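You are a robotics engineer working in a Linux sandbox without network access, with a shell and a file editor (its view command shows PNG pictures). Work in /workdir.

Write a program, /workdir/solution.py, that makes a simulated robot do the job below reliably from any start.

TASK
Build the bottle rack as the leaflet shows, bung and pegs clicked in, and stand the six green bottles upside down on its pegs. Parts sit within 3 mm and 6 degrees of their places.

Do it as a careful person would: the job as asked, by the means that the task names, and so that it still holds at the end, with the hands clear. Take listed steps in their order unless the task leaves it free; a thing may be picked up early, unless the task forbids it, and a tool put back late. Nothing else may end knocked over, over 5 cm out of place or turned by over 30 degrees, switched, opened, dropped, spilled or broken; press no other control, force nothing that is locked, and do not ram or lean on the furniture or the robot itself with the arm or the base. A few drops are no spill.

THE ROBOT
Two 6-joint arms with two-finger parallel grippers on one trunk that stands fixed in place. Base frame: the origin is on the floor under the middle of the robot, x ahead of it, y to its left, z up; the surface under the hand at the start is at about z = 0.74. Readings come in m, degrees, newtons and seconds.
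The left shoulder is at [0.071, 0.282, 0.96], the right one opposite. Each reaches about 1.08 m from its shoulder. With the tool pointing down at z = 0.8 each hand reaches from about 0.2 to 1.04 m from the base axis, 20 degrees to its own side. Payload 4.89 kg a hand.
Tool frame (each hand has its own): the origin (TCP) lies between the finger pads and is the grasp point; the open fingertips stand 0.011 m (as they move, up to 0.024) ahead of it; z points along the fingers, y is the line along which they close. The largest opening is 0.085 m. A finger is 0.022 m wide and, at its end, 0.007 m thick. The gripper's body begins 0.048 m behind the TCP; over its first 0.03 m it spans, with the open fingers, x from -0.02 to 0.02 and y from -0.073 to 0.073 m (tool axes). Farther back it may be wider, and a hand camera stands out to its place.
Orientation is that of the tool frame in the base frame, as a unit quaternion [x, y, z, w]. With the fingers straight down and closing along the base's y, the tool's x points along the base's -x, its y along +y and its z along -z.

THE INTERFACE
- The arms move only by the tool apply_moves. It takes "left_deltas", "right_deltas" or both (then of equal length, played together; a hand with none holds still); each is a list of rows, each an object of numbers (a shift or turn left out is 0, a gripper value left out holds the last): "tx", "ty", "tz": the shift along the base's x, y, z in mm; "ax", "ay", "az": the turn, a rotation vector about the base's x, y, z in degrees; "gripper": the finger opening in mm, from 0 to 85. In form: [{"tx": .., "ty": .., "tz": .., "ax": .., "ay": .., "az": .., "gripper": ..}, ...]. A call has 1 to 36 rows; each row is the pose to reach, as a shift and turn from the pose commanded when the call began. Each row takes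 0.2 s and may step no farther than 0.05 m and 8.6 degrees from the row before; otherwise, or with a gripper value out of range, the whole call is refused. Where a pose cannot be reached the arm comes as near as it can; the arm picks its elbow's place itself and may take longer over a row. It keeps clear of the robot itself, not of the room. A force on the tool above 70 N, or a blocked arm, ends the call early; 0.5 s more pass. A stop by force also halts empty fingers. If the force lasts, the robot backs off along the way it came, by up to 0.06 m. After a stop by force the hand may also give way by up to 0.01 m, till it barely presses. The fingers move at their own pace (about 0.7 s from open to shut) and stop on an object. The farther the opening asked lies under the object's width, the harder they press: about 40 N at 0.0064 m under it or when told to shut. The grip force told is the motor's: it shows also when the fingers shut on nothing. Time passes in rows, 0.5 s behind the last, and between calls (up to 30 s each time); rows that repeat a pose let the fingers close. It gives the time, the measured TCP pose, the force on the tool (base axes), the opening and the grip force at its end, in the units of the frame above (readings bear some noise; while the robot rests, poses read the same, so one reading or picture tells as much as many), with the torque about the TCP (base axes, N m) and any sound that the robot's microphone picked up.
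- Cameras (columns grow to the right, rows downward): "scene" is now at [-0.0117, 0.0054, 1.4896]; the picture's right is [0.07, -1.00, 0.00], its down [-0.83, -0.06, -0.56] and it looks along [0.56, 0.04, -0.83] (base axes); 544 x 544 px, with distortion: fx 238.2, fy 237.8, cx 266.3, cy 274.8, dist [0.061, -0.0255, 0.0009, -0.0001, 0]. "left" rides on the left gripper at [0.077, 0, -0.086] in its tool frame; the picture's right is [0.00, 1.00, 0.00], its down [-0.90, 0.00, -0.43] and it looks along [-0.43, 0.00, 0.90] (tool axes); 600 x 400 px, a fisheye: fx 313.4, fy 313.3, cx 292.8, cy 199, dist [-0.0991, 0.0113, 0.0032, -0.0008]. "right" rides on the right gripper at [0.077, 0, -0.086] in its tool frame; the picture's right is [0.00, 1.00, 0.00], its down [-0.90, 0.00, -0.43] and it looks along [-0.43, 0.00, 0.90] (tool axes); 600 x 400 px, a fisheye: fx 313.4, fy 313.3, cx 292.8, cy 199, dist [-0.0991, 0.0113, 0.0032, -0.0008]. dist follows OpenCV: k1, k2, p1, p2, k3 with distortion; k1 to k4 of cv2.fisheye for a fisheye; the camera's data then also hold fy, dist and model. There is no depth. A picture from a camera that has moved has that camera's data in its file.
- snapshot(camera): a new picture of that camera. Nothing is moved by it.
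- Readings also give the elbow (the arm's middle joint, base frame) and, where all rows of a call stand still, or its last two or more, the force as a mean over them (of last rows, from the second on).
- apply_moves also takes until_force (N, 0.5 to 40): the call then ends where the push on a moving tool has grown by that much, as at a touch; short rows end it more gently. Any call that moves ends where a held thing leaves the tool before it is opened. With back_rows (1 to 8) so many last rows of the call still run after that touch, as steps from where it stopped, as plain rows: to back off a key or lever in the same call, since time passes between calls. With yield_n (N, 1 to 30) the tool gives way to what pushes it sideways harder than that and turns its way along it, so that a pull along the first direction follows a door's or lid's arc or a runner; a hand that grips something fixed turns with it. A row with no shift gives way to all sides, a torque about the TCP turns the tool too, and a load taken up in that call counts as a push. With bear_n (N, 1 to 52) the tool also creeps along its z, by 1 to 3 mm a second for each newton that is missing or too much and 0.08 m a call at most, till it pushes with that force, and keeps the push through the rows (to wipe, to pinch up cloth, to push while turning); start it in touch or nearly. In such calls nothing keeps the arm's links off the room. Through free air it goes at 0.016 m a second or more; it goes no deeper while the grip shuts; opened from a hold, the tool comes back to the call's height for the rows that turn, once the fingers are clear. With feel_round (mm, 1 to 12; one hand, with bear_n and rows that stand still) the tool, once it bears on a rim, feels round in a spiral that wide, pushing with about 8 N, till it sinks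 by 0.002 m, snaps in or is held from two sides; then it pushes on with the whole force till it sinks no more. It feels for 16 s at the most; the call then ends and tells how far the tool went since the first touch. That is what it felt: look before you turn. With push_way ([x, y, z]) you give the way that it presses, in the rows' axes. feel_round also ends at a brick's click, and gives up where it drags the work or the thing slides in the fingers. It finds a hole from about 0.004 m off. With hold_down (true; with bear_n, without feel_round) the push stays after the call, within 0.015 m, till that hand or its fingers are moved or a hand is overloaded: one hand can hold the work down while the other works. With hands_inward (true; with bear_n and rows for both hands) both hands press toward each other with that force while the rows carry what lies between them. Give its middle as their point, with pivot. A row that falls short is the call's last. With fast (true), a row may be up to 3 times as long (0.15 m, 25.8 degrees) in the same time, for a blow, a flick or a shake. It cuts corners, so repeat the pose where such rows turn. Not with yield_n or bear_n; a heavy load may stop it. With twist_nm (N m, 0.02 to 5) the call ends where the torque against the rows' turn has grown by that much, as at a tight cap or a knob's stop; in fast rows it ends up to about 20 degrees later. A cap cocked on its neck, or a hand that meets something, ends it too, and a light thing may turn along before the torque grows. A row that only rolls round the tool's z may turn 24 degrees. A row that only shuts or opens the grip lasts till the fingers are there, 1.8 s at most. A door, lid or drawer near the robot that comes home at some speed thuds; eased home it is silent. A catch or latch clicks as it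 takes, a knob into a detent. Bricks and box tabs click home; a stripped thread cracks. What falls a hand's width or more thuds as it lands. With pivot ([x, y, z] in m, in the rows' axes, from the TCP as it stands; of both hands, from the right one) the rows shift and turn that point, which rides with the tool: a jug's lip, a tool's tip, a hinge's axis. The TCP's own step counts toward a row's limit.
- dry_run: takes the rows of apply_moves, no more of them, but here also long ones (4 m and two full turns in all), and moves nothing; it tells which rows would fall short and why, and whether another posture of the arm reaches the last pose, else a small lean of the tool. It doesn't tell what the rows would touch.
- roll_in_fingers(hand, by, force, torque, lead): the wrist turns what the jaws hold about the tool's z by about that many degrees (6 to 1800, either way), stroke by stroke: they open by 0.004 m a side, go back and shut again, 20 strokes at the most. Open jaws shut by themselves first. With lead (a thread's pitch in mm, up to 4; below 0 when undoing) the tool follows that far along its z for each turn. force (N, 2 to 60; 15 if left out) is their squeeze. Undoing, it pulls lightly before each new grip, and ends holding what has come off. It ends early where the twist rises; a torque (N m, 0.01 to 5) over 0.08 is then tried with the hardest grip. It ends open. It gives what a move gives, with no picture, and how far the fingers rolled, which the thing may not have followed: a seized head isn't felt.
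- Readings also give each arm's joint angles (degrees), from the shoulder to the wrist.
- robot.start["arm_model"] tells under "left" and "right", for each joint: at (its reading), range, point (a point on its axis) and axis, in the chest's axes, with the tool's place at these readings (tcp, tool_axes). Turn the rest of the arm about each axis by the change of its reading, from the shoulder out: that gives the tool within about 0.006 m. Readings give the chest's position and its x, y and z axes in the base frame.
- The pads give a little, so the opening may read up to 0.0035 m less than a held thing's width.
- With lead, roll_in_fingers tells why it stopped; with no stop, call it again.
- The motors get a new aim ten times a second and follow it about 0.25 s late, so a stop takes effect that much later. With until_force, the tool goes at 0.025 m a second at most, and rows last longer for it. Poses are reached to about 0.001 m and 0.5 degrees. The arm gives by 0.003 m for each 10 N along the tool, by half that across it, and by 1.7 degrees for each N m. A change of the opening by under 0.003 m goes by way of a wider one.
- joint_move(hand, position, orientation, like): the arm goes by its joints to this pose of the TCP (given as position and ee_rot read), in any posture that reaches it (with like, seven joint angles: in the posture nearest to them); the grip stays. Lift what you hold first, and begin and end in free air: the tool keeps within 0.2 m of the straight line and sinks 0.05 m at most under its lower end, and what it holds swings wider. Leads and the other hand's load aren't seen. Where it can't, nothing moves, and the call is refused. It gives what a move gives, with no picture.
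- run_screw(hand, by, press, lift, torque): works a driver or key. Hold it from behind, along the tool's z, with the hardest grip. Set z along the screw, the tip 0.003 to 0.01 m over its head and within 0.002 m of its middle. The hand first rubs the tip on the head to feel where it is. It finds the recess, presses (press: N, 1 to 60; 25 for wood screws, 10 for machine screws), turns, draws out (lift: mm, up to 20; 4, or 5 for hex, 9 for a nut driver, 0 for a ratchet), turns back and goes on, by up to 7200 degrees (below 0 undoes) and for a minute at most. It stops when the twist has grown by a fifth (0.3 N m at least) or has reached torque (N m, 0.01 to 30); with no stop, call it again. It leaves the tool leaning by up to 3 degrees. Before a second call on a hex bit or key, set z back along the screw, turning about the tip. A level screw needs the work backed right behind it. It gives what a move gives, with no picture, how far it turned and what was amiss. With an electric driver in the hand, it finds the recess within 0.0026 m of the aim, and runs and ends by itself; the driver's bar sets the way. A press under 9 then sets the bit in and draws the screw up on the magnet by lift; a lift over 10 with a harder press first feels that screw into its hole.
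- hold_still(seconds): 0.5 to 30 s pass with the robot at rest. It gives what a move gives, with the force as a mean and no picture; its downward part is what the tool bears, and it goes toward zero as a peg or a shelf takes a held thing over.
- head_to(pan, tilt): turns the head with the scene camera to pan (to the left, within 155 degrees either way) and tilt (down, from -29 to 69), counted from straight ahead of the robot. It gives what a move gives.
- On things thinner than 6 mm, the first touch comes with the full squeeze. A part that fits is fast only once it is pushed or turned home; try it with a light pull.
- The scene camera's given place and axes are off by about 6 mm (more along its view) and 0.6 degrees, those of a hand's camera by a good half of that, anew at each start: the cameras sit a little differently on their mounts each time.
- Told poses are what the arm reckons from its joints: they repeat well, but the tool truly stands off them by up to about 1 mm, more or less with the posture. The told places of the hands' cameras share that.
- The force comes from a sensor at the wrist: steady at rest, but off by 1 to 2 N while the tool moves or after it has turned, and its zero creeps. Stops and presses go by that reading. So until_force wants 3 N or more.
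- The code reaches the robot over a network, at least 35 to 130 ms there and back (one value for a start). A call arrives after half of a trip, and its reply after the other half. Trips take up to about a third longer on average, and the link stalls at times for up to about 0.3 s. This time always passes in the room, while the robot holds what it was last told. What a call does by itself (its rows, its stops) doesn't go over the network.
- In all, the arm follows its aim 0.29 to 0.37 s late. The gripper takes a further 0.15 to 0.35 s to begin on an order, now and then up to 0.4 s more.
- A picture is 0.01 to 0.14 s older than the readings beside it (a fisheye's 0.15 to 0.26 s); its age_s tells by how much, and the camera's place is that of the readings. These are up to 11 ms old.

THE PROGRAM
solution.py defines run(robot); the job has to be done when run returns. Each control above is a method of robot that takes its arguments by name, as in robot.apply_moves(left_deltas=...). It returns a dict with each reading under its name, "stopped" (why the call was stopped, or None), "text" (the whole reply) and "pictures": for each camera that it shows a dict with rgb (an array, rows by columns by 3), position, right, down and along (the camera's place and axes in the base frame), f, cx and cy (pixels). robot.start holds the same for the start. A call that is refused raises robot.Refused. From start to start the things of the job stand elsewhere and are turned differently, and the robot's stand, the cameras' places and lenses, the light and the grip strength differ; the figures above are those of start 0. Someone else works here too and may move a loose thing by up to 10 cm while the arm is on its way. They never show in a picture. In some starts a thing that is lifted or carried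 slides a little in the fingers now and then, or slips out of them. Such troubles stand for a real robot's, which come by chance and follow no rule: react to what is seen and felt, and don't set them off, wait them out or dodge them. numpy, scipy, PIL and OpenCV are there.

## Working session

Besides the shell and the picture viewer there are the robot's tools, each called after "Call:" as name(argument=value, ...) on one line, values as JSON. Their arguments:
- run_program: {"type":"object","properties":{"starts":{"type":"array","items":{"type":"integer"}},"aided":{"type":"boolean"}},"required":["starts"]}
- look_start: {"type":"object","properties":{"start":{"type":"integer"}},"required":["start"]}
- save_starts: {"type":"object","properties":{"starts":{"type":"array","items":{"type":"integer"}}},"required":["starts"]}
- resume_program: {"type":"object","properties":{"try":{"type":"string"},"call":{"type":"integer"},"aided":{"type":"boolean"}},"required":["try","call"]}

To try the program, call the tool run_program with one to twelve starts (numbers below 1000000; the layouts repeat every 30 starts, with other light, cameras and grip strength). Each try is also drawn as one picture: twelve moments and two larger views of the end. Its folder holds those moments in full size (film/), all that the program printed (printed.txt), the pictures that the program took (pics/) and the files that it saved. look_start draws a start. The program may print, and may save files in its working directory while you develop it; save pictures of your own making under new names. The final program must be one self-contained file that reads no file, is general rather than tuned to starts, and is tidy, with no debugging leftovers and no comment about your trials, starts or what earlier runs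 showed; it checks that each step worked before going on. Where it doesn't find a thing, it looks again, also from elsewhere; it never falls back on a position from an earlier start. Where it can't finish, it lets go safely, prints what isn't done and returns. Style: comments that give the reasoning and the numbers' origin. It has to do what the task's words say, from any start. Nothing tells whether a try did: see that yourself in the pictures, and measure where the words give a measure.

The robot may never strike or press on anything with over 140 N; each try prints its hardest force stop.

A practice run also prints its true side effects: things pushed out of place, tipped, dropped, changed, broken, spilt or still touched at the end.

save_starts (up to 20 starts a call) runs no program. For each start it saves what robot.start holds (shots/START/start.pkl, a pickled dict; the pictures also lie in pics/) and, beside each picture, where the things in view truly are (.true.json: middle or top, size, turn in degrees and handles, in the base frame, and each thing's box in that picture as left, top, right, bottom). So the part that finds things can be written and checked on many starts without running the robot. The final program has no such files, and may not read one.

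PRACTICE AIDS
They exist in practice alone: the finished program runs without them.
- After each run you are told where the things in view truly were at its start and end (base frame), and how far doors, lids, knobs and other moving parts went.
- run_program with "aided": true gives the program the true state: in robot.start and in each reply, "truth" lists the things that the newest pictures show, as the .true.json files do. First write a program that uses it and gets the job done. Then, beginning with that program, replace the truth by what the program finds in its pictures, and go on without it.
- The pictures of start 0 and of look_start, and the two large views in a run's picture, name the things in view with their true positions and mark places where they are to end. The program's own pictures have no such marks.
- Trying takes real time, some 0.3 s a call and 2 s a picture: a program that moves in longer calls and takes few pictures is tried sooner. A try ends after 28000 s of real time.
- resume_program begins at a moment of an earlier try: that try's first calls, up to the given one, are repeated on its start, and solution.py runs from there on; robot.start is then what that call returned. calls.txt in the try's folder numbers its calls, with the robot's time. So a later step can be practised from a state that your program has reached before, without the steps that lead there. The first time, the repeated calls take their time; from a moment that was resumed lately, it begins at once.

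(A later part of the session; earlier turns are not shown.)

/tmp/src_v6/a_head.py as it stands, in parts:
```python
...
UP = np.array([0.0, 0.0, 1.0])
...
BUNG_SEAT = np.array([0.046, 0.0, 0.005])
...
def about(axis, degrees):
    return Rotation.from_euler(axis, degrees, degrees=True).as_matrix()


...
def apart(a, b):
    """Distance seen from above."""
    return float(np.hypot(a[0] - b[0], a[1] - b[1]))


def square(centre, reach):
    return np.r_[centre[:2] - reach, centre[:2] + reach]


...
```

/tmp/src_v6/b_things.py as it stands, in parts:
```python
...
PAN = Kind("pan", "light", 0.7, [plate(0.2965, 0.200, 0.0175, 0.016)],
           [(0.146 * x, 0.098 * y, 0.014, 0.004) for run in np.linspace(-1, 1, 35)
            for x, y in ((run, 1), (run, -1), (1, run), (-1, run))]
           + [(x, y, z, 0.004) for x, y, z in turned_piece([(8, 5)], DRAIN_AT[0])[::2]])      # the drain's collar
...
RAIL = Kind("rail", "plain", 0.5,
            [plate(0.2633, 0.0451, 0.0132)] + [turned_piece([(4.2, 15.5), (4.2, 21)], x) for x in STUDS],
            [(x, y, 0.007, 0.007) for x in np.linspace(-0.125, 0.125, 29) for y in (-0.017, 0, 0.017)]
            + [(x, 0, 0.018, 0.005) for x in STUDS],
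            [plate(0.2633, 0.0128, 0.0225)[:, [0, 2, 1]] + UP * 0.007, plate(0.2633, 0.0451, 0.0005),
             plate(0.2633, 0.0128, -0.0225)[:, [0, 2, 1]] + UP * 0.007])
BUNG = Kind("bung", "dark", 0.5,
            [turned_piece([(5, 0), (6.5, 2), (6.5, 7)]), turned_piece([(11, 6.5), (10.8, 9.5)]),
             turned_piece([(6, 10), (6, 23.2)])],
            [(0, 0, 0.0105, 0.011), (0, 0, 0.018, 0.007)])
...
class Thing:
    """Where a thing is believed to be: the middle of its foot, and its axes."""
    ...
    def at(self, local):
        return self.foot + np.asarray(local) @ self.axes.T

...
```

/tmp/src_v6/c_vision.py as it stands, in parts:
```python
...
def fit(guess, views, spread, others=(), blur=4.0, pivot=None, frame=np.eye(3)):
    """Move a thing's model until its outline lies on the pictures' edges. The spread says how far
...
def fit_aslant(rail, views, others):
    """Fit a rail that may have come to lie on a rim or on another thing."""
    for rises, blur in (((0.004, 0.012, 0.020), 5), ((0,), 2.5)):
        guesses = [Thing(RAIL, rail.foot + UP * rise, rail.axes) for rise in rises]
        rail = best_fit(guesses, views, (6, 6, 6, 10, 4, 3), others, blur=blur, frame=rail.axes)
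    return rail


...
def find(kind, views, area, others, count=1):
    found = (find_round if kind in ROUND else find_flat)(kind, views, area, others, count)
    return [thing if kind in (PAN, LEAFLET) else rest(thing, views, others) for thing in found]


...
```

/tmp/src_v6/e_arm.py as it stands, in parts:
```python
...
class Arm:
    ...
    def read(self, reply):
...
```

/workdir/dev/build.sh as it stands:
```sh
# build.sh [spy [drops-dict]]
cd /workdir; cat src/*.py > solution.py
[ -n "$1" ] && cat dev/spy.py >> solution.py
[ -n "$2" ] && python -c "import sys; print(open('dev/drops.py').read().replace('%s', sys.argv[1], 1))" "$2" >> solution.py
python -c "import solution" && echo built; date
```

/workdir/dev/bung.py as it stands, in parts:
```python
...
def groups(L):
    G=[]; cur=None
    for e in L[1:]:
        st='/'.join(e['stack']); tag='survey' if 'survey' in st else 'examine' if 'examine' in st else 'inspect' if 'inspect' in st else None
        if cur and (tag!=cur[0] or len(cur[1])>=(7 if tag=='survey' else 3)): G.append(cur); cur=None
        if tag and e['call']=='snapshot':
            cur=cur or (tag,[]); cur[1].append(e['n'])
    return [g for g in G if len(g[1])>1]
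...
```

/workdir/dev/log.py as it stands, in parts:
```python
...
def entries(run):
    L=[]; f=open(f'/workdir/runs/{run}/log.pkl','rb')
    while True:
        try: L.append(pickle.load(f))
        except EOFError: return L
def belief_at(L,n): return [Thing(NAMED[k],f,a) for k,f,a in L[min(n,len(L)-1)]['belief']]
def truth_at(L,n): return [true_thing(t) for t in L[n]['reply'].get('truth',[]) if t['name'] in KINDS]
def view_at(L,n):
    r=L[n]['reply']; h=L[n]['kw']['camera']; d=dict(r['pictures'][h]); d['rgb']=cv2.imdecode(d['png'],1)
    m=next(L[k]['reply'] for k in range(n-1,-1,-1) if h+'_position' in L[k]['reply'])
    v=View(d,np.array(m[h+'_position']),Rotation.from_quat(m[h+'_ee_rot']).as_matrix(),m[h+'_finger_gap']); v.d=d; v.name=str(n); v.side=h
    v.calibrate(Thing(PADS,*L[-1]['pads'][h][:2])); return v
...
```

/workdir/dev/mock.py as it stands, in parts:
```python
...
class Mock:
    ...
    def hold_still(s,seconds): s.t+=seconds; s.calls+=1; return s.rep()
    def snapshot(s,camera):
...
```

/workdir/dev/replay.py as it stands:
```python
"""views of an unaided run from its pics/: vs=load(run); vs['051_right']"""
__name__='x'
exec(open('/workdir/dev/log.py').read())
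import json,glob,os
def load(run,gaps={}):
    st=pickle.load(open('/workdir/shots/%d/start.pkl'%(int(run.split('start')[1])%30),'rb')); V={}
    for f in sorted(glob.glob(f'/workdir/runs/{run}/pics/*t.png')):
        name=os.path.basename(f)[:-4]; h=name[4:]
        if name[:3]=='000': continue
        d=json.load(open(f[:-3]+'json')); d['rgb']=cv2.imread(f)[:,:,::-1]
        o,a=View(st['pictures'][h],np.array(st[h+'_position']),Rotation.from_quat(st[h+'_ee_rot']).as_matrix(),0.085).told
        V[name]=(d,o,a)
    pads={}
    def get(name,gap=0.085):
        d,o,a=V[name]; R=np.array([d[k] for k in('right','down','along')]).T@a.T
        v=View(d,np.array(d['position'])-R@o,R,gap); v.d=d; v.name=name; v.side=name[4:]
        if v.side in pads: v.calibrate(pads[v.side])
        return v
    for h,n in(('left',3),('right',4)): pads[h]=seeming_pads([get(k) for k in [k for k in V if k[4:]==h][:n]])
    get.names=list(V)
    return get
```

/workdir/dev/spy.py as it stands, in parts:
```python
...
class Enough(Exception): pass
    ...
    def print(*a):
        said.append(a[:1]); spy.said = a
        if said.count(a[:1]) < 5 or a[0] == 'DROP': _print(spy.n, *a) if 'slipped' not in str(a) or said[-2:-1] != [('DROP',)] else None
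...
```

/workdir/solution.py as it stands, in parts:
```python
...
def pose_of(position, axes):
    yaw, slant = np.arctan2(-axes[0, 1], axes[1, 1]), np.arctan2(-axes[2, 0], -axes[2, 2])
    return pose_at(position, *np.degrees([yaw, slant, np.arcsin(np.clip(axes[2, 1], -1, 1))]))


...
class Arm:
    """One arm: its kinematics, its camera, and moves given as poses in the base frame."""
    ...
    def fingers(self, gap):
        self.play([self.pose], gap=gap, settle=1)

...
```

View /workdir/runs/035_start133/film.png

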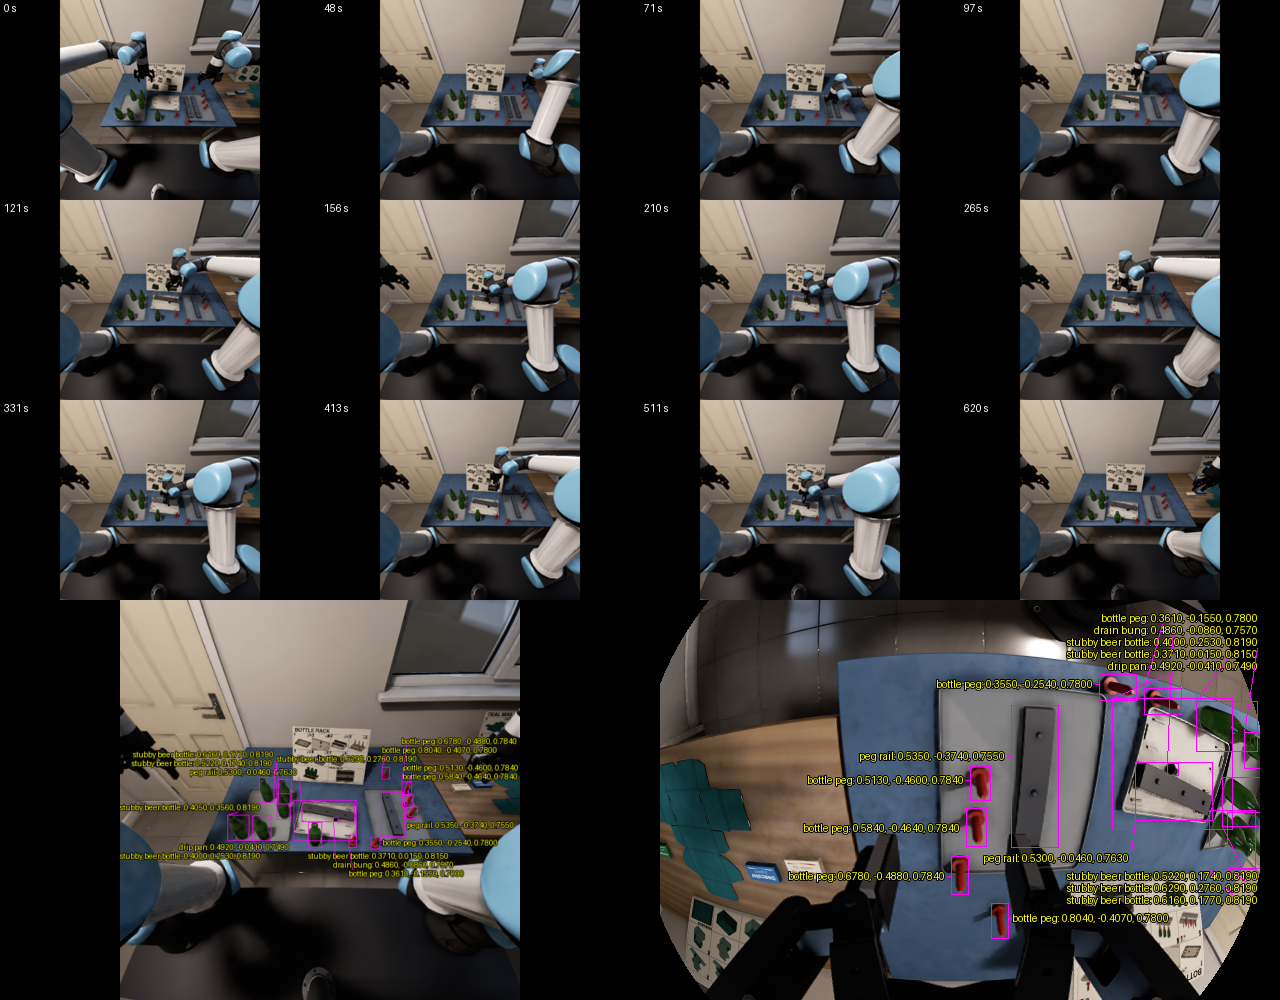

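```bash
cd /workdir; sed -n 25,75p runs/035_start133/calls.txt | cut -c1-220; ls runs/035_start133/pics | grep png | tr '\n' ' '; cat dev/v.py; cat dev/log.py
```

```text
25 66.8 s apply_moves
26 68.5 s apply_moves
27 70.7 s apply_moves
28 70.8 s snapshot
29 74.1 s apply_moves
30 76.3 s apply_moves
31 78.0 s apply_moves
32 79.4 s apply_moves
33 82.8 s apply_moves
34 86.4 s hold_still
35 87.6 s apply_moves
36 91.7 s apply_moves
37 91.8 s snapshot
38 94.6 s apply_moves
39 94.7 s snapshot
40 97.5 s apply_moves
41 97.6 s snapshot
42 102.8 s apply_moves
43 102.8 s snapshot
44 106.2 s apply_moves
45 108.5 s apply_moves
46 112.1 s hold_still
47 114.3 s apply_moves
48 118.3 s apply_moves
49 118.4 s snapshot
50 121.2 s apply_moves
51 121.3 s snapshot
52 124.1 s apply_moves
53 124.2 s snapshot
54 127.4 s apply_moves
55 127.5 s snapshot
56 130.7 s apply_moves
57 132.4 s apply_moves
58 136.0 s hold_still
59 137.6 s apply_moves
60 141.8 s apply_moves
61 141.8 s snapshot
62 144.6 s apply_moves
63 144.7 s snapshot
64 147.5 s apply_moves
65 147.6 s snapshot
66 150.9 s apply_moves
67 150.9 s snapshot
68 154.1 s apply_moves
69 156.2 s apply_moves
70 159.8 s hold_still
71 162.0 s apply_moves
72 166.2 s apply_moves
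73 166.3 s snapshot
74 169.1 s apply_moves
75 169.2 s snapshot
000_left.png 000_right.png 000_scene.png 002_left.png 005_left.png 007_left.png 010_right.png 012_right.png 015_right.png 017_right.png 020_right.png 028_right.png 036_right.png 048_right.png 050_right.png 053_right.png 056_right.png 064_right.png 067_right.png 069_right.png 071_right.png 079_right.png 081_right.png 084_right.png 086_right.png 094_right.png 096_right.png 098_right.png 101_right.png 108_right.png 110_right.png 113_right.png 115_right.png 122_right.png 124_right.png 127_right.png 129_right.png 136_right.png 138_right.png 140_right.png 143_right.png 150_right.png 152_right.png 154_right.png 156_right.png 163_right.png 165_right.png 167_right.png 170_right.png 176_right.png 179_right.png 181_right.png 183_right.png 190_right.png 192_right.png 194_right.png 196_right.png 203_right.png 205_right.png 207_right.png 209_right.png 216_right.png 218_right.png 220_right.png 223_right.png 229_right.png 231_right.png 234_right.png 236_right.png 242_right.png 244_right.png 247_right.png 249_right.png 255_right.png 257_right.png 260_right.png 262_right.png 268_right.png 270_right.png 272_right.png 275_right.png 281_right.png 283_right.png 285_right.png 288_right.png 294_right.png 296_right.png 298_right.png 300_right.png 307_right.png 309_right.png 311_right.png 313_right.png 320_right.png 322_right.png 324_right.png 326_right.png 332_right.png 335_right.png 337_right.png 339_right.png import sys,pickle,cv2,numpy as np
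# usage: v.py run scale cols flip names...
run,scale,cols,flip=sys.argv[1],float(sys.argv[2]),int(sys.argv[3]),int(sys.argv[4])
import glob
d=glob.glob(f'/workdir/runs/{run}*')[0]
T=[]
for n in sys.argv[5:]:
    crop=None
    if ':' in n: n,c=n.split(':'); crop=list(map(int,c.split(',')))
    im=cv2.imread(f'{d}/{n}') if n.endswith(('.png','.jpg')) else pickle.load(open(f'{d}/{n}.pkl','rb'))['rgb'][:,:,::-1]
    if crop: im=im[crop[1]:crop[3],crop[0]:crop[2]]
    if flip: im=im[::-1,::-1]
    im=cv2.resize(im,None,fx=scale,fy=scale,interpolation=cv2.INTER_CUBIC if scale>1 else cv2.INTER_AREA)
    cv2.putText(im,n,(5,15),0,0.5,(0,255,255),1); T.append(im)
H=max(t.shape[0] for t in T);W=max(t.shape[1] for t in T)
T=[cv2.copyMakeBorder(t,0,H-t.shape[0],0,W-t.shape[1],0) for t in T]
while len(T)%cols: T.append(T[0]*0)
cv2.imwrite('/workdir/view/v.png',np.vstack([np.hstack(T[i:i+cols]) for i in range(0,len(T),cols)]))
"""log.py run [a b]: belief against truth;  helpers: entries(run), view_at(L,n), truth_at(L,n), belief_at(L,n)"""
exec(open('/workdir/dev/lab.py').read())
import warnings; warnings.filterwarnings('ignore')
NAMED={k.name:k for k in(PAN,RAIL,BUNG,PEG,BOTTLE,LEAFLET)}
def entries(run):
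    L=[]; f=open(f'/workdir/runs/{run}/log.pkl','rb')
    while True:
        try: L.append(pickle.load(f))
        except EOFError: return L
def belief_at(L,n): return [Thing(NAMED[k],f,a) for k,f,a in L[min(n,len(L)-1)]['belief']]
def truth_at(L,n): return [true_thing(t) for t in L[n]['reply'].get('truth',[]) if t['name'] in KINDS]
def view_at(L,n):
    r=L[n]['reply']; h=L[n]['kw']['camera']; d=dict(r['pictures'][h]); d['rgb']=cv2.imdecode(d['png'],1)
    m=next(L[k]['reply'] for k in range(n-1,-1,-1) if h+'_position' in L[k]['reply'])
    v=View(d,np.array(m[h+'_position']),Rotation.from_quat(m[h+'_ee_rot']).as_matrix(),m[h+'_finger_gap']); v.d=d; v.name=str(n); v.side=h
    v.calibrate(Thing(PADS,*L[-1]['pads'][h][:2])); return v
def pics(L,ns,cols=2,z=1,which='belief',crop=None):
    show([draw(view_at(L,n),[t for t in (belief_at(L,n+1) if which=='belief' else truth_at(L,n) if which=='truth' else []) if view_at(L,n).faces(t)],z,hand=False,crop=crop) for n in ns],cols)
def story(L,a=0,b=10000,brief=False):
    last={}
    for e in L[max(a,1):b+1]:
        r=e['reply']; n=e['n']; kw=e['kw']; h='left' if 'left_deltas' in kw or kw.get('camera')=='left' else 'right'
        s='%d %s'%(n,'/'.join(x for x in e['stack'] if x not in('build','advance','play','move','recover')))
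        if h+'_position' in r: s+=' %s %s g%.0f F%s'%(h[0],' '.join('%.0f'%x for x in pose_of(r[h+'_position'],Rotation.from_quat(r[h+'_ee_rot']).as_matrix())*[1e3,1e3,1e3,1,1,1]),r[h+'_finger_gap']*1e3,np.round(r[h+'_wrist_force']).astype(int))
        if e.get('said'): s='  >> '+' '.join(map(str,e['said']))+'\n'+s
        if r.get('stopped'): s+=' STOP '+r['stopped'][:40]
        if r.get('heard'): s+=' HEARD '+str(r['heard'])
        o=''
        if e['call']=='snapshot':
            B=belief_at(L,n+1)
            for t in truth_at(L,n):
                c=[x for x in B if x.kind is t.kind]
                if not c: continue
                x=min(c,key=lambda x:np.linalg.norm(x.middle-t.t['centre'])); d=(x.middle-t.t['centre'])*1000; dy=wrap(x.yaw-t.yaw,180) if t.kind not in ROUND else 0
                if np.hypot(*d[:2])>5 or abs(d[2])>5 or abs(dy)>2 or abs(x.tilt-t.t['tilt'])>3:
                    o+='\n        %s true %s yaw %d tilt %d | err %s dyaw %.1f tilt %.0f'%(t.kind.name,t.t['centre'],t.yaw,t.t['tilt'],d.round().astype(int),dy,x.tilt)
        if o==last: o=' (same)' if o else ''
        elif e['call']=='snapshot': last=o
        if not brief or (o and o!=' (same)') or 'STOP' in s and 'lower' not in s: print(s+o)
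if __name__=='__main__':
    story(entries(sys.argv[1]),*map(int,sys.argv[2:]))
```

```bash
cd /workdir && python dev/v.py 035_start133 1.2 2 0 pics/048_right.png pics/050_right.png pics/053_right.png pics/056_right.png pics/071_right.png pics/086_right.png; cat dev/spy.py
```

```text
# ---- dev only ----
import pickle, sys
class Spy:
    def __init__(s, robot):
        s.r = robot; s.start = robot.start; s.Refused = robot.Refused; s.n = 0; s.job = None; s.said = None
        s.f = open('log.pkl', 'wb'); s.dump('start', {}, robot.start); s.hook = None
    def dump(s, k, kw, r):
        r = dict(r); P = {}
        for c, p in r.get('pictures', {}).items():
            p = dict(p); p['png'] = cv2.imencode('.png', p.pop('rgb'))[1]; P[c] = p
        r['pictures'] = P if k in ('snapshot', 'start') else {}
        f = sys._getframe(2); stack = []
        while f and f.f_code.co_name != 'run': stack.append(f.f_code.co_name); f = f.f_back
        b = [(t.kind.name, t.foot, t.axes) for t in s.job.bench.things] if s.job else []
        pads = {a.name: (a.pads.foot, a.pads.axes, a.pads.match) for a in s.job.arms} if s.job else {}
        loads = {a.name: s.job.bench.things.index(a.load.thing) for a in s.job.arms if a.load and a.load.thing in s.job.bench.things} if s.job else {}
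        pickle.dump(dict(n=s.n, call=k, kw=kw, reply=r, stack=stack[::-1], belief=b, pads=pads, loads=loads, said=s.said), s.f); s.f.flush(); s.said = None
        return stack
    def __getattr__(s, k):
        def f(**kw):
            r = (s.hook and s.hook(s, k, kw)) or getattr(s.r, k)(**kw); s.n += 1
            s.dump(k, kw, r)
            return r
        return f
_print = print
class Enough(Exception): pass
def run(robot):
    global print
    spy = Spy(robot)
    said = []
    def print(*a):
        said.append(a[:1]); spy.said = a
        if said.count(a[:1]) < 5 or a[0] == 'DROP': _print(spy.n, *a) if 'slipped' not in str(a) or said[-2:-1] != [('DROP',)] else None
    spy.hook = globals().get('HOOK')
    spy.job = job = Job(spy)
    try:
        job.build()
        job.finish()
    except Enough: print('cut short')
```

View /workdir/view/v.png

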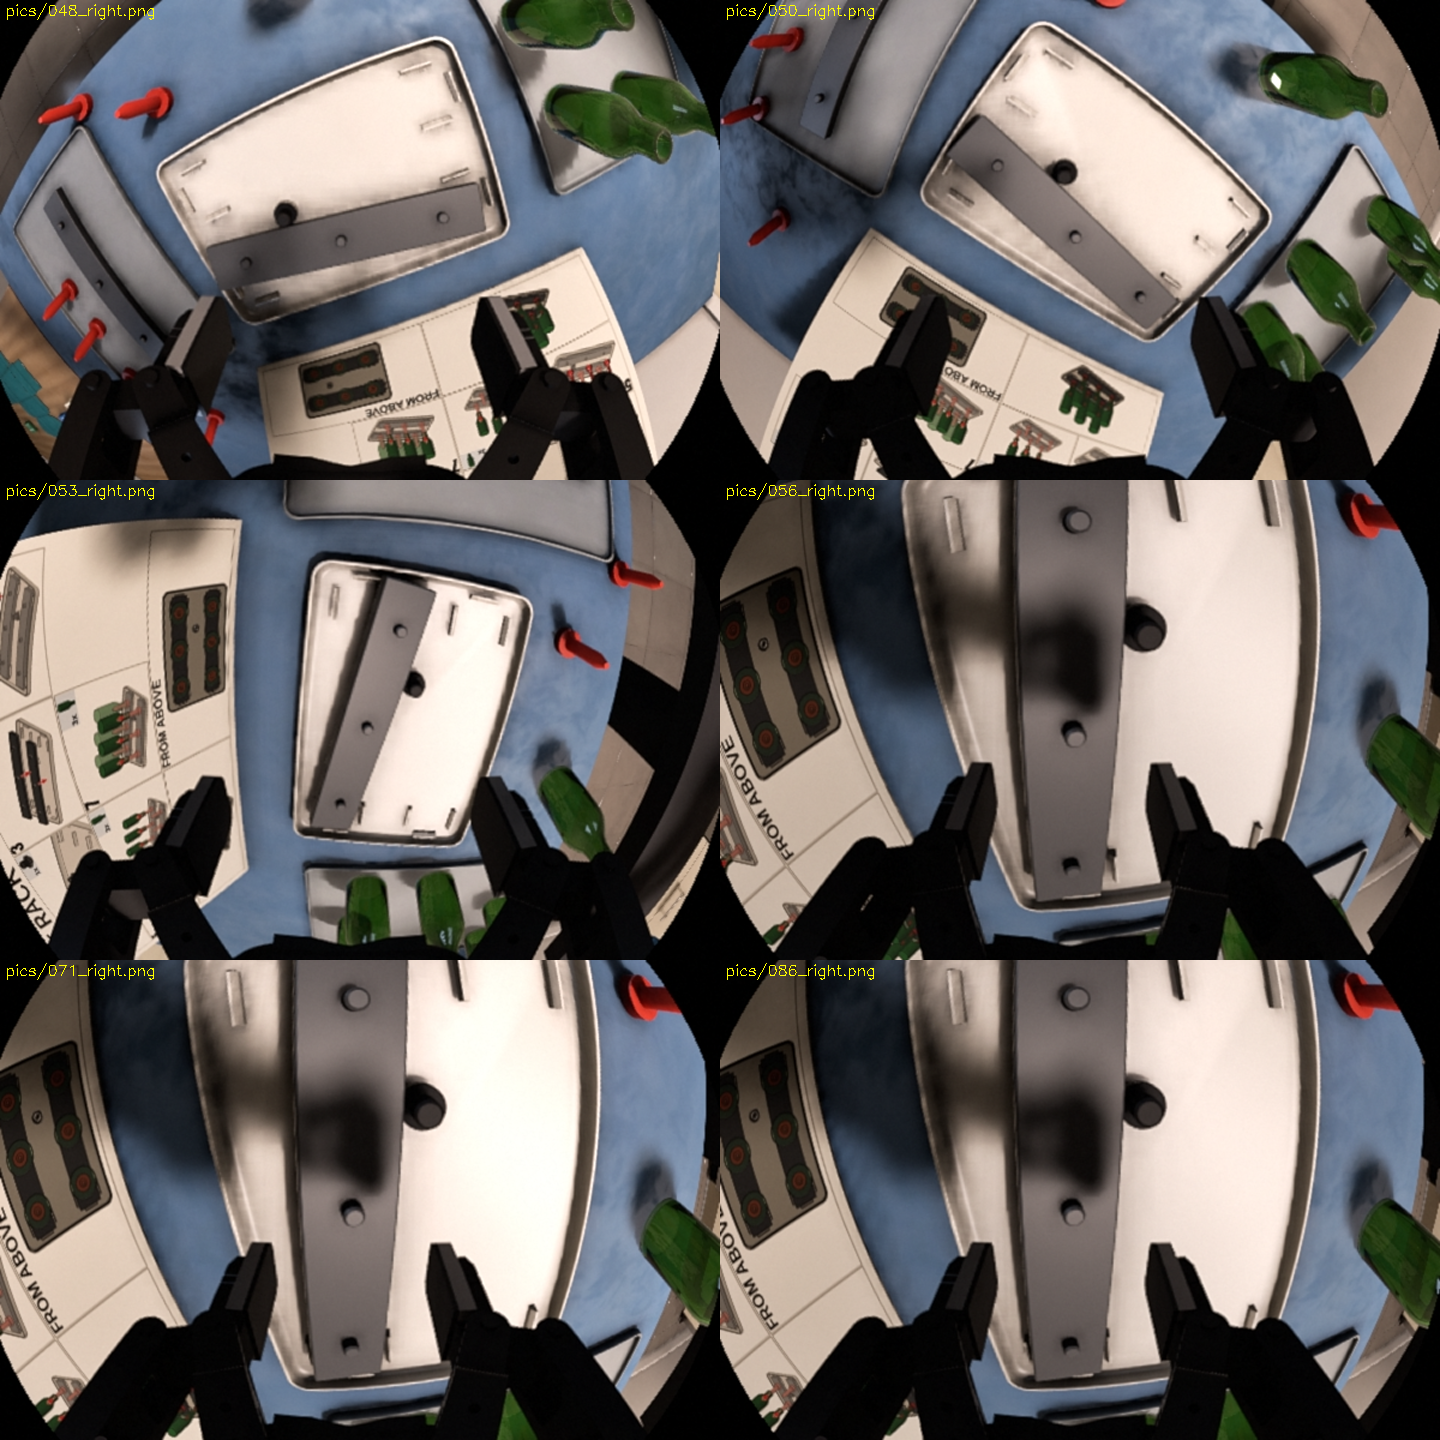

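```bash
cd /workdir && cat dev/exp_head.py; cat src/*.py > solution.py; cat >> solution.py <<'EOF'

def run(robot):
    arm = Arm(robot, "right")
    def say(w, r):
        print(w, (np.array(r['right_position'])*1000).round(1), pose_of(arm.position, arm.axes)[3:].round(1), 'gap', r['right_finger_gap'], 'grip', r['right_grip_force'], r['right_wrist_force'], r['right_ft_torque'], r['stopped'])
    def truth():
        r = robot.snapshot(camera='right')
        for t in r['truth']:
            if t['name'] in ('peg rail', 'drip pan'): print('   ', {k: v for k, v in t.items() if k not in ('box', 'handles')})
    say('start', robot.start); truth()
    arm.fingers(0); print(arm.gap)
    say('shut', robot.hold_still(seconds=0.5)); truth()
    say('later', robot.hold_still(seconds=3)); truth()
EOF
```

```text
import pickle
class R:
    def __init__(s, robot):
        s.r = robot; s.Refused = robot.Refused
        s.start = dict(pickle.load(open('/workdir/shots/4/start.pkl', 'rb'))); s.start.update(robot.start); s.last = s.start
    def __getattr__(s, k):
        def f(**kw):
            r = getattr(s.r, k)(**kw)
            if k != 'snapshot': s.last = r
            return r
        return f
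def setup(robot):
    global rb, job, right, left, say, shot
    rb = R(robot); job = Job(rb); left, right = job.arms
    def say(tag, h='right'):
        r = rb.last; a = right if h == 'right' else left
        print(tag, 't%.0f' % r['time_s'], np.round(pose_of(a.position, a.axes) * [1e3, 1e3, 1e3, 1, 1, 1], 1), 'g%.1f' % (a.gap * 1e3), 'F', r[h + '_wrist_force'], 'T', r[h + '_ft_torque'], {k: v for k, v in r.items() if 'mean' in k and h in k}, r.get('heard') or '', r['stopped'] or '')
    def shot(tag, cam='right'):
        cv2.imwrite(tag + '.png', rb.snapshot(camera=cam)['pictures'][cam]['rgb'][:, :, ::-1])
np.set_printoptions(suppress=True)
def hold(spot=(0.42, -0.19), force=50):
    spot = np.r_[spot, 0.744]
    p = pose_at(spot, -90, 35); p = shifted(p, -axes_of(p)[:, 2] * 0.024 + UP * 0.02)
    left.move(pose_at((0.5, 0.1, 1.11), -60, 20), gap=0)
    left.move(shifted(p, UP * 0.12 + (0, 0.05, 0))); left.move(p)
    left.lower(shifted(p, -UP * 0.025), 5)
    left.play([left.pose], settle=8, bear_n=force, push_way=[0, 0, -1], hold_down=True); say('press', 'left')
def true(tag):
    r = rb.snapshot(camera='right'); cv2.imwrite(tag + '.png', r['pictures']['right']['rgb'][:, :, ::-1])
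    t = min((t for t in r['truth'] if t['name'] == 'bottle peg'), key=lambda t: apart(t['centre'], right.position))
    print('   ', tag, t['centre'], 'tilt', t['tilt'], 'yaw', t['yaw'], t['foot_top_z'])
```

Call:
resume_program(try="035_start133", call=44, aided=true)

```text
start 133: the program ran to its end; ended at 114 s after 6 calls; force stops 0; side effects: drier rail1 is still touched; picture: runs/036_start133/film.png
truly, at the start (base frame, m): drip pan middle [0.589, -0.067, 0.749], turned -96.0 degrees; peg rail middle [0.535, -0.298, 0.755], turned 0.0 degrees; peg rail middle [0.535, -0.374, 0.755], turned 0.0 degrees; stubby beer bottle middle [0.405, 0.356, 0.819], turned 133.0 degrees; stubby beer bottle middle [0.387, 0.013, 0.815], turned -174.0 degrees; stubby beer bottle middle [0.4, 0.253, 0.819], turned -163.0 degrees; stubby beer bottle middle [0.522, 0.174, 0.819], turned 164.0 degrees; stubby beer bottle middle [0.629, 0.276, 0.819], turned -128.0 degrees; stubby beer bottle middle [0.616, 0.177, 0.819], turned 25.0 degrees; drain bung middle [0.763, -0.527, 0.752], turned -141.0 degrees; bottle peg middle [0.355, -0.254, 0.78], turned -62.0 degrees; bottle peg middle [0.584, -0.464, 0.784], turned -61.0 degrees; bottle peg middle [0.513, -0.46, 0.784], turned 115.0 degrees; bottle peg middle [0.423, -0.164, 0.78], turned -54.0 degrees; bottle peg middle [0.804, -0.407, 0.78], turned -71.0 degrees; bottle peg middle [0.678, -0.488, 0.784], turned -55.0 degrees
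truly, at the end (base frame, m): drip pan middle [0.585, -0.066, 0.749], turned -96.0 degrees; peg rail middle [0.621, -0.076, 0.764], turned 77.0 degrees; peg rail middle [0.535, -0.374, 0.755], turned 0.0 degrees; stubby beer bottle middle [0.405, 0.356, 0.819], turned 133.0 degrees; stubby beer bottle middle [0.387, 0.013, 0.815], turned -174.0 degrees; stubby beer bottle middle [0.4, 0.253, 0.819], turned -163.0 degrees; stubby beer bottle middle [0.522, 0.174, 0.819], turned 164.0 degrees; stubby beer bottle middle [0.629, 0.276, 0.819], turned -128.0 degrees; stubby beer bottle middle [0.616, 0.177, 0.819], turned 25.0 degrees; drain bung middle [0.58, -0.112, 0.757], turned -129.0 degrees; bottle peg middle [0.355, -0.254, 0.78], turned -62.0 degrees; bottle peg middle [0.584, -0.464, 0.784], turned -61.0 degrees; bottle peg middle [0.513, -0.46, 0.784], turned 116.0 degrees; bottle peg middle [0.423, -0.164, 0.78], turned -54.0 degrees; bottle peg middle [0.804, -0.407, 0.78], turned -71.0 degrees; bottle peg middle [0.678, -0.488, 0.784], turned -55.0 degrees
start [625.7 -80.3 780.4] [75.2 -0.1  0.4] gap 0.0544 grip 0.0 [-0.1, -0.6, 0.5] [0.09, -0.01, -0.01] None
    {'name': 'drip pan', 'centre': [0.589, -0.067, 0.749], 'size': [0.296, 0.2, 0.018], 'yaw': -96.0, 'tilt': 0, 'foot_top_z': [0.74, 0.758]}
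    {'name': 'peg rail', 'centre': [0.627, -0.077, 0.763], 'size': [0.264, 0.046, 0.023], 'yaw': 75.0, 'tilt': 13, 'foot_top_z': [0.744, 0.782]}
    {'name': 'peg rail', 'centre': [0.535, -0.374, 0.755], 'size': [0.264, 0.046, 0.023], 'yaw': 0.0, 'tilt': 0, 'foot_top_z': [0.744, 0.767]}
0.0323
shut [628.5 -80.1 786.7] [75.2  0.  -0.2] gap 0.0323 grip 40.2 [4.9, -2.5, 12.4] [-0.02, 0.04, 0.1] None
    {'name': 'drip pan', 'centre': [0.586, -0.066, 0.749], 'size': [0.296, 0.2, 0.018], 'yaw': -96.0, 'tilt': 0, 'foot_top_z': [0.74, 0.758]}
    {'name': 'peg rail', 'centre': [0.621, -0.076, 0.764], 'size': [0.264, 0.046, 0.023], 'yaw': 77.0, 'tilt': 20, 'foot_top_z': [0.744, 0.785]}
    {'name': 'peg rail', 'centre': [0.535, -0.374, 0.755], 'size': [0.264, 0.046, 0.023], 'yaw': 0.0, 'tilt': 0, 'foot_top_z': [0.744, 0.767]}
later [628.5 -80.2 786.6] [75.2  0.  -0.2] gap 0.0323 grip 40.4 [5.1, -0.7, 12.0] [-0.04, 0.01, 0.18] None
    {'name': 'drip pan', 'centre': [0.585, -0.066, 0.749], 'size': [0.296, 0.2, 0.018], 'yaw': -96.0, 'tilt': 0, 'foot_top_z': [0.74, 0.758]}
    {'name': 'peg rail', 'centre': [0.621, -0.076, 0.764], 'size': [0.264, 0.046, 0.023], 'yaw': 77.0, 'tilt': 20, 'foot_top_z': [0.744, 0.785]}
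    {'name': 'peg rail', 'centre': [0.535, -0.374, 0.755], 'size': [0.264, 0.046, 0.023], 'yaw': 0.0, 'tilt': 0, 'foot_top_z': [0.744, 0.767]}
```

```bash
cd /workdir && sh dev/build.sh; cat dev/rails.py; cat dev/lab.py | head -60; cat > /tmp/t2.py <<'EOF'
exec(open('/workdir/dev/replay.py').read())
g=load('035_start133'); N=[n for n in g.names if n>='048']
for k in range(0,24,4):
    V=[g(n) for n in N[k:k+3]]
    pan=find(PAN,V,square(np.array([.58,-.06]),.3),[])[0]
    bung=Thing(BUNG,pan.at(BUNG_SEAT*[np.sign(-pan.axes[1,0]),1,1]))
    other=Thing(RAIL,(.535,-.374,.744))
    O=[pan,bung,other]
    r=find(RAIL,V,square(pan.foot,.3),O)[0]
    a=fit_aslant(r,V,O)
    b=fit(r,V,(6,6,6,10,4,3),O,blur=2.5,frame=r.axes)
    print(N[k],*['| %s tilt %.1f m %.2f'%((x.middle*1000).round(1),x.tilt,x.match) for x in (r,a,b)])
EOF
python /tmp/t2.py
```

```text
built
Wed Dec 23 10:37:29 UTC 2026
"""rails.py i n [pattern]: rail finder against truth on logged groups of pictures with a rail that is neither home nor seated"""
import sys; A=sys.argv[1:]; sys.argv=['x']
exec(open('/workdir/dev/bung.py').read())
k=0
for f in sorted(glob.glob('/workdir/runs/%s/log.pkl'%(A[2] if len(A)>2 else '0*'))):
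    run=f.split('/')[-2]
    if run[:3] in('017','023') or run in('018_start12','018_start4','018_start5'): continue
    L=entries(run); done={}
    for tag,ns in groups(L):
        if ns[0]<15: continue
        B=belief_at(L,ns[-1])
        for t in truth_at(L,ns[-1]) if tag!='survey' else truth_at(L,ns[-2]):
            c=np.array(t.t['centre'])
            if t.kind is not RAIL or any(b.kind is RAIL and apart(b.middle,c)<.005 for b in B): continue
            key=tuple(c.round(2)); done[key]=done.get(key,0)+1
            if done[key]>3: continue
            k+=1
            if k%int(A[1])!=int(A[0]): continue
            V=[view_at(L,n) for n in ns]; O=[b for b in B if b.kind is not RAIL or any(x.kind is RAIL and x is not t and apart(b.middle,x.t['centre'])<.01 for n in ns for x in truth_at(L,n))]
            t0=time.time(); F=find(RAIL,V,REACH if tag=='survey' else square(c,.3),O)
            s='%s %s %d true z %.0f tilt %d'%(run,tag,ns[-1],c[2]*1e3,t.t['tilt'])
            print(s,*(['err',((F[0].middle-c)*1000).round(),'dyaw %.1f tilt %d match %.2f'%(wrap(F[0].yaw-t.yaw,180),F[0].tilt,F[0].match)] if F else ['NONE']),'%.0fs'%(time.time()-t0),flush=True)
import sys,glob,pickle,time; sys.path.insert(0,'/workdir/dev')
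for _f in sorted(glob.glob('/workdir/src/*.py')): exec(compile(open(_f).read(),_f,'exec'))
np.set_printoptions(precision=2,suppress=True,linewidth=200)
KINDS={'drip pan':PAN,'peg rail':RAIL,'drain bung':BUNG,'bottle peg':PEG,'stubby beer bottle':BOTTLE}
def true_thing(t):
    k=KINDS[t['name']]; A=about('z',t['yaw'])
    if t['tilt']>170: A=A@about('x',180)
    th=Thing(k,np.array(t['centre'])-A[:,2]*t['size'][2]/2,A); th.t=t
    if t['tilt']<3: th.foot[2]=t['foot_top_z'][0]
    return th
def views(run,pat,mounts=None):
    out=[]
    for f in sorted(glob.glob(f'/workdir/runs/{run}/{pat}.pkl')):
        d=pickle.load(open(f,'rb'))
        if d['hand']=='scene': continue
        d['rgb']=cv2.imdecode(d['png'],1); p,A,g=d['arms'][d['hand']]
        v=View(d,p,A,g); v.d=d; v.name=f.split('/')[-1][:-4]; v.side=d['hand']; v.gap=g
        v.truth=[true_thing(t) for t in d['truth'] if t['name'] in KINDS]
        v.held={h:[x for x in v.truth if x.t is t][0] for h,t in d.get('held',{}).items()}
        if mounts: v.calibrate(mounts[v.side])
        out.append(v)
    return out
def draw(v,things,z=2,crop=None,hand=True,gam=0.7):
    im=cv2.resize((255*(v.d['rgb'][:,:,::-1]/255.)**gam).astype(np.uint8),None,fx=z,fy=z,interpolation=cv2.INTER_CUBIC)
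    for pieces,c in [([t.at(p) for p in t.kind.pieces],(0,255,255)) for t in things]+([(v.hand,(255,0,255))] if hand else []):
        for p in pieces:
            for u in v.project(v.rim(p)[0]): cv2.circle(im,tuple(np.int32((u+.5)*z)),1 if z>2 else 0,c,-1)
    if crop is not None:
        u=np.int32(v.project(crop[0])*z); w,h=crop[1:]; im=cv2.getRectSubPix(im,(w,h),(float(np.clip(u[0],0,im.shape[1]-1)),float(np.clip(u[1],0,im.shape[0]-1))))
    cv2.putText(im,v.name,(3,12),0,0.4,(255,255,0)); return im
def show(T,cols):
    H=max(t.shape[0] for t in T); W=max(t.shape[1] for t in T)
    T=[cv2.copyMakeBorder(t,0,H-t.shape[0]+2,0,W-t.shape[1]+2,0) for t in T]
    while len(T)%cols: T.append(T[0]*0)
    cv2.imwrite('/workdir/view/v.png',np.vstack([np.hstack(T[i:i+cols]) for i in range(0,len(T),cols)]))
RUNS=['014_start0','015_start1','015_start9','015_start14','015_start19']
def start_views(s):
    import common
    st=common.load(s); out=[]
    for h in('left','right'):
        d=st['pictures'][h]; v=View(d,np.array(st[h+'_position']),Rotation.from_quat(st[h+'_ee_rot']).as_matrix(),st[h+'_finger_gap'])
        v.d=d; v.name=f'{s} {h}'; v.side=h; v.truth=[true_thing(t) for t in common.truth(s)]; v.gap=st[h+'_finger_gap']; out.append(v)
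    return out
def mounts(run): return {s:Thing(PADS,*p) for s,p in pickle.load(open('/tmp/mounts.pkl','rb'))[run].items()}
def err(f,T):
    t=min((t for t in T if t.kind is f.kind),key=lambda t:apart(t.middle,f.middle))
    return np.r_[(f.middle-t.middle)*1000,wrap(f.yaw-t.yaw,180) if f.kind not in ROUND else f.tilt-t.t['tilt'],f.match*100,f.seen]
AREA=(0.25,-0.72,1.15,0.72)
048_right | [624.3 -79.4 754. ] tilt 0.0 m 0.78 | [625.8 -79.1 756.6] tilt 16.6 m 0.89 | [625.8 -79.1 756.6] tilt 16.3 m 0.88
064_right | [621.  -77.6 754. ] tilt 0.0 m 0.81 | [621.6 -77.2 757.2] tilt 14.3 m 0.82 | [621.6 -77.2 757.2] tilt 14.0 m 0.82
079_right | [616.9 -75.9 754. ] tilt 0.0 m 0.81 | [617.5 -75.7 757.3] tilt 13.4 m 0.84 | [617.5 -75.8 757.4] tilt 12.8 m 0.84
094_right | [612.4 -74.8 754. ] tilt 0.0 m 0.81 | [612.9 -74.6 757.1] tilt 13.5 m 0.85 | [612.9 -74.6 757.1] tilt 13.2 m 0.84
108_right | [606.6 -73.2 754. ] tilt 0.0 m 0.81 | [607.2 -72.8 757.2] tilt 13.9 m 0.84 | [607.2 -72.8 757.2] tilt 13.5 m 0.84
122_right | [602.4 -71.2 754. ] tilt 0.0 m 0.82 | [602.9 -71.5 756.6] tilt 13.9 m 0.85 | [602.9 -71.5 756.6] tilt 13.6 m 0.85
```

```bash
cd /workdir && cat dev/bung.py | head -30; cat > /tmp/t3.py <<'EOF'
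import sys; A=sys.argv[1:]; sys.argv=['x']
exec(open('/workdir/dev/bung.py').read())
k=0
for f in sorted(glob.glob('/workdir/runs/0[12][468]*/log.pkl')):
    run=f.split('/')[-2]; k+=1
    if k%2!=int(A[0]): continue
    L=entries(run)[:200]; done={}
    for tag,ns in groups(L):
        B=belief_at(L,ns[-1]+1)
        for t in truth_at(L,ns[-1]) if tag!='survey' else truth_at(L,ns[-2]):
            c=np.array(t.t['centre'])
            if t.kind is not RAIL or t.t['tilt']>50: continue
            key=tuple(c.round(2)); done[key]=done.get(key,0)+1
            if done[key]>(2 if t.t['tilt'] else 1): continue
            V=[view_at(L,n) for n in ns]; O=[b for b in B if b.kind is not RAIL or apart(b.middle,c)>.02]
            g=Thing(RAIL,c-UP*.011,about('z',t.yaw)); r=fit(g,V,(4,4,2,0,0,2),O,2.5)
            a=fit(r,V,(6,6,6,10,4,3),O,blur=2.5,frame=r.axes)
            print(run[:3],run[9:],tag,ns[-1],'true z %.0f tilt %d'%(c[2]*1e3,t.t['tilt']),*['| %.1f roll %.1f pitch %.1f m %.2f'%(x.lowest*1e3,*np.degrees(np.arcsin(x.axes[2,1::-1])),x.match) for x in (r,a)],flush=True)
EOF
(OMP_NUM_THREADS=1 python /tmp/t3.py 0 > /tmp/a0.txt 2>&1 & OMP_NUM_THREADS=1 python /tmp/t3.py 1 > /tmp/a1.txt 2>&1; wait); cat /tmp/a0.txt /tmp/a1.txt | sed 's/roll 0.0 pitch 0.0 //;s/roll -0.0 pitch -0.0 //' | sort -k9,9n -k7,7n | awk '$9>0 || $7>756 || ($17>4||$17<-4)'; wc -l /tmp/a?.txt
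```

```text
"""bung.py collect | run : bung finder against truth over all logged groups of pictures"""
import sys; args=sys.argv[1:]; __name__='x'
exec(open('/workdir/dev/log.py').read())
import os
def groups(L):
    G=[]; cur=None
    for e in L[1:]:
        st='/'.join(e['stack']); tag='survey' if 'survey' in st else 'examine' if 'examine' in st else 'inspect' if 'inspect' in st else None
        if cur and (tag!=cur[0] or len(cur[1])>=(7 if tag=='survey' else 3)): G.append(cur); cur=None
        if tag and e['call']=='snapshot':
            cur=cur or (tag,[]); cur[1].append(e['n'])
    return [g for g in G if len(g[1])>1]
def cases(pattern='0*'):
    for f in sorted(glob.glob(f'/workdir/runs/{pattern}/log.pkl')):
        run=f.split('/')[-2]; L=entries(run)
        for tag,ns in groups(L):
            T=[[t for t in truth_at(L,n) if t.kind is BUNG] for n in ns]; T=[t[0] for t in T if t]
            if len(T)<2 or apart(T[0].t['centre'],T[-1].t['centre'])>.002: continue
            B=belief_at(L,ns[-1]+1); pan=[b for b in B if b.kind is PAN]
            if not pan or apart(drain_of(pan[0]).foot,T[-1].t['centre'])<.004 and T[-1].t['centre'][2]<.759: continue
            if run=='023_start80' and ns[0]>60 or run in('018_start12','018_start4','018_start5') and ns[0]>150 or run[:3]=='017': continue
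            yield run,tag,ns,[view_at(L,n) for n in ns],[b for b in B if b.kind is not BUNG],T[-1]
def area_of(tag,t): return REACH if tag=='survey' else square(np.array(t.t['centre']),.3 if tag=='inspect' else .053)
def decoys(V,B,tag):
    d=[fit(drain_of(p),V,(2,2,0,0,0,0)) for p in B if p.kind is PAN]; return [x for x in d if x.certain and tag!='examine']
if args and args[0]=='run':
    for i,(run,tag,ns,V,B,t) in enumerate(cases()):
        if i%int(args[2])!=int(args[1]): continue
        t0=time.time(); F=find(BUNG,V,area_of(tag,t),B+decoys(V,B,tag))
        s='%s %s %d true tilt %d'%(run,tag,ns[-1],t.t['tilt'])
018 12 inspect 75 true z 755 tilt 0 | 744.0 m 0.86 | 739.8 roll -4.2 pitch 0.7 m 0.90
024 24 inspect 41 true z 755 tilt 0 | 738.0 m 0.77 | 730.2 roll -5.8 pitch -1.5 m 0.76
024 20 inspect 39 true z 764 tilt 0 | 754.7 m 0.92 | 753.7 roll -2.7 pitch 0.0 m 0.92
024 16 inspect 40 true z 769 tilt 0 | 753.8 m 0.94 | 752.7 roll 1.4 pitch 0.1 m 0.94
024 16 inspect 54 true z 769 tilt 0 | 753.7 m 0.90 | 752.3 roll 1.7 pitch -0.1 m 0.89
024 17 inspect 67 true z 769 tilt 0 | 756.7 m 0.94 | 755.6 roll -2.1 pitch -0.1 m 0.92
024 22 inspect 54 true z 769 tilt 0 | 756.1 m 0.93 | 755.4 roll -1.4 pitch -0.1 m 0.93
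024 24 inspect 65 true z 768 tilt 3 | 755.9 m 0.77 | 750.0 roll 1.3 pitch 2.1 m 0.81
024 24 survey 81 true z 768 tilt 3 | 753.8 m 0.84 | 749.7 roll 0.7 pitch 1.3 m 0.86
016 10 inspect 108 true z 1096 tilt 6 | 1085.5 m 0.00 | 1085.5 roll 0.0 pitch 0.0 m 0.00
016 10 inspect 117 true z 1097 tilt 6 | 1086.5 m 0.00 | 1086.5 roll 0.0 pitch 0.0 m 0.00
016 10 inspect 125 true z 1097 tilt 6 | 1086.5 m 0.00 | 1086.5 roll 0.0 pitch 0.0 m 0.00
024 23 inspect 52 true z 761 tilt 8 | 749.6 m 0.87 | 743.4 roll 8.4 pitch -1.1 m 0.92
024 22 inspect 40 true z 761 tilt 9 | 750.0 m 0.72 | 743.7 roll 9.0 pitch 1.3 m 0.88
  49 /tmp/a0.txt
  43 /tmp/a1.txt
  92 total
```

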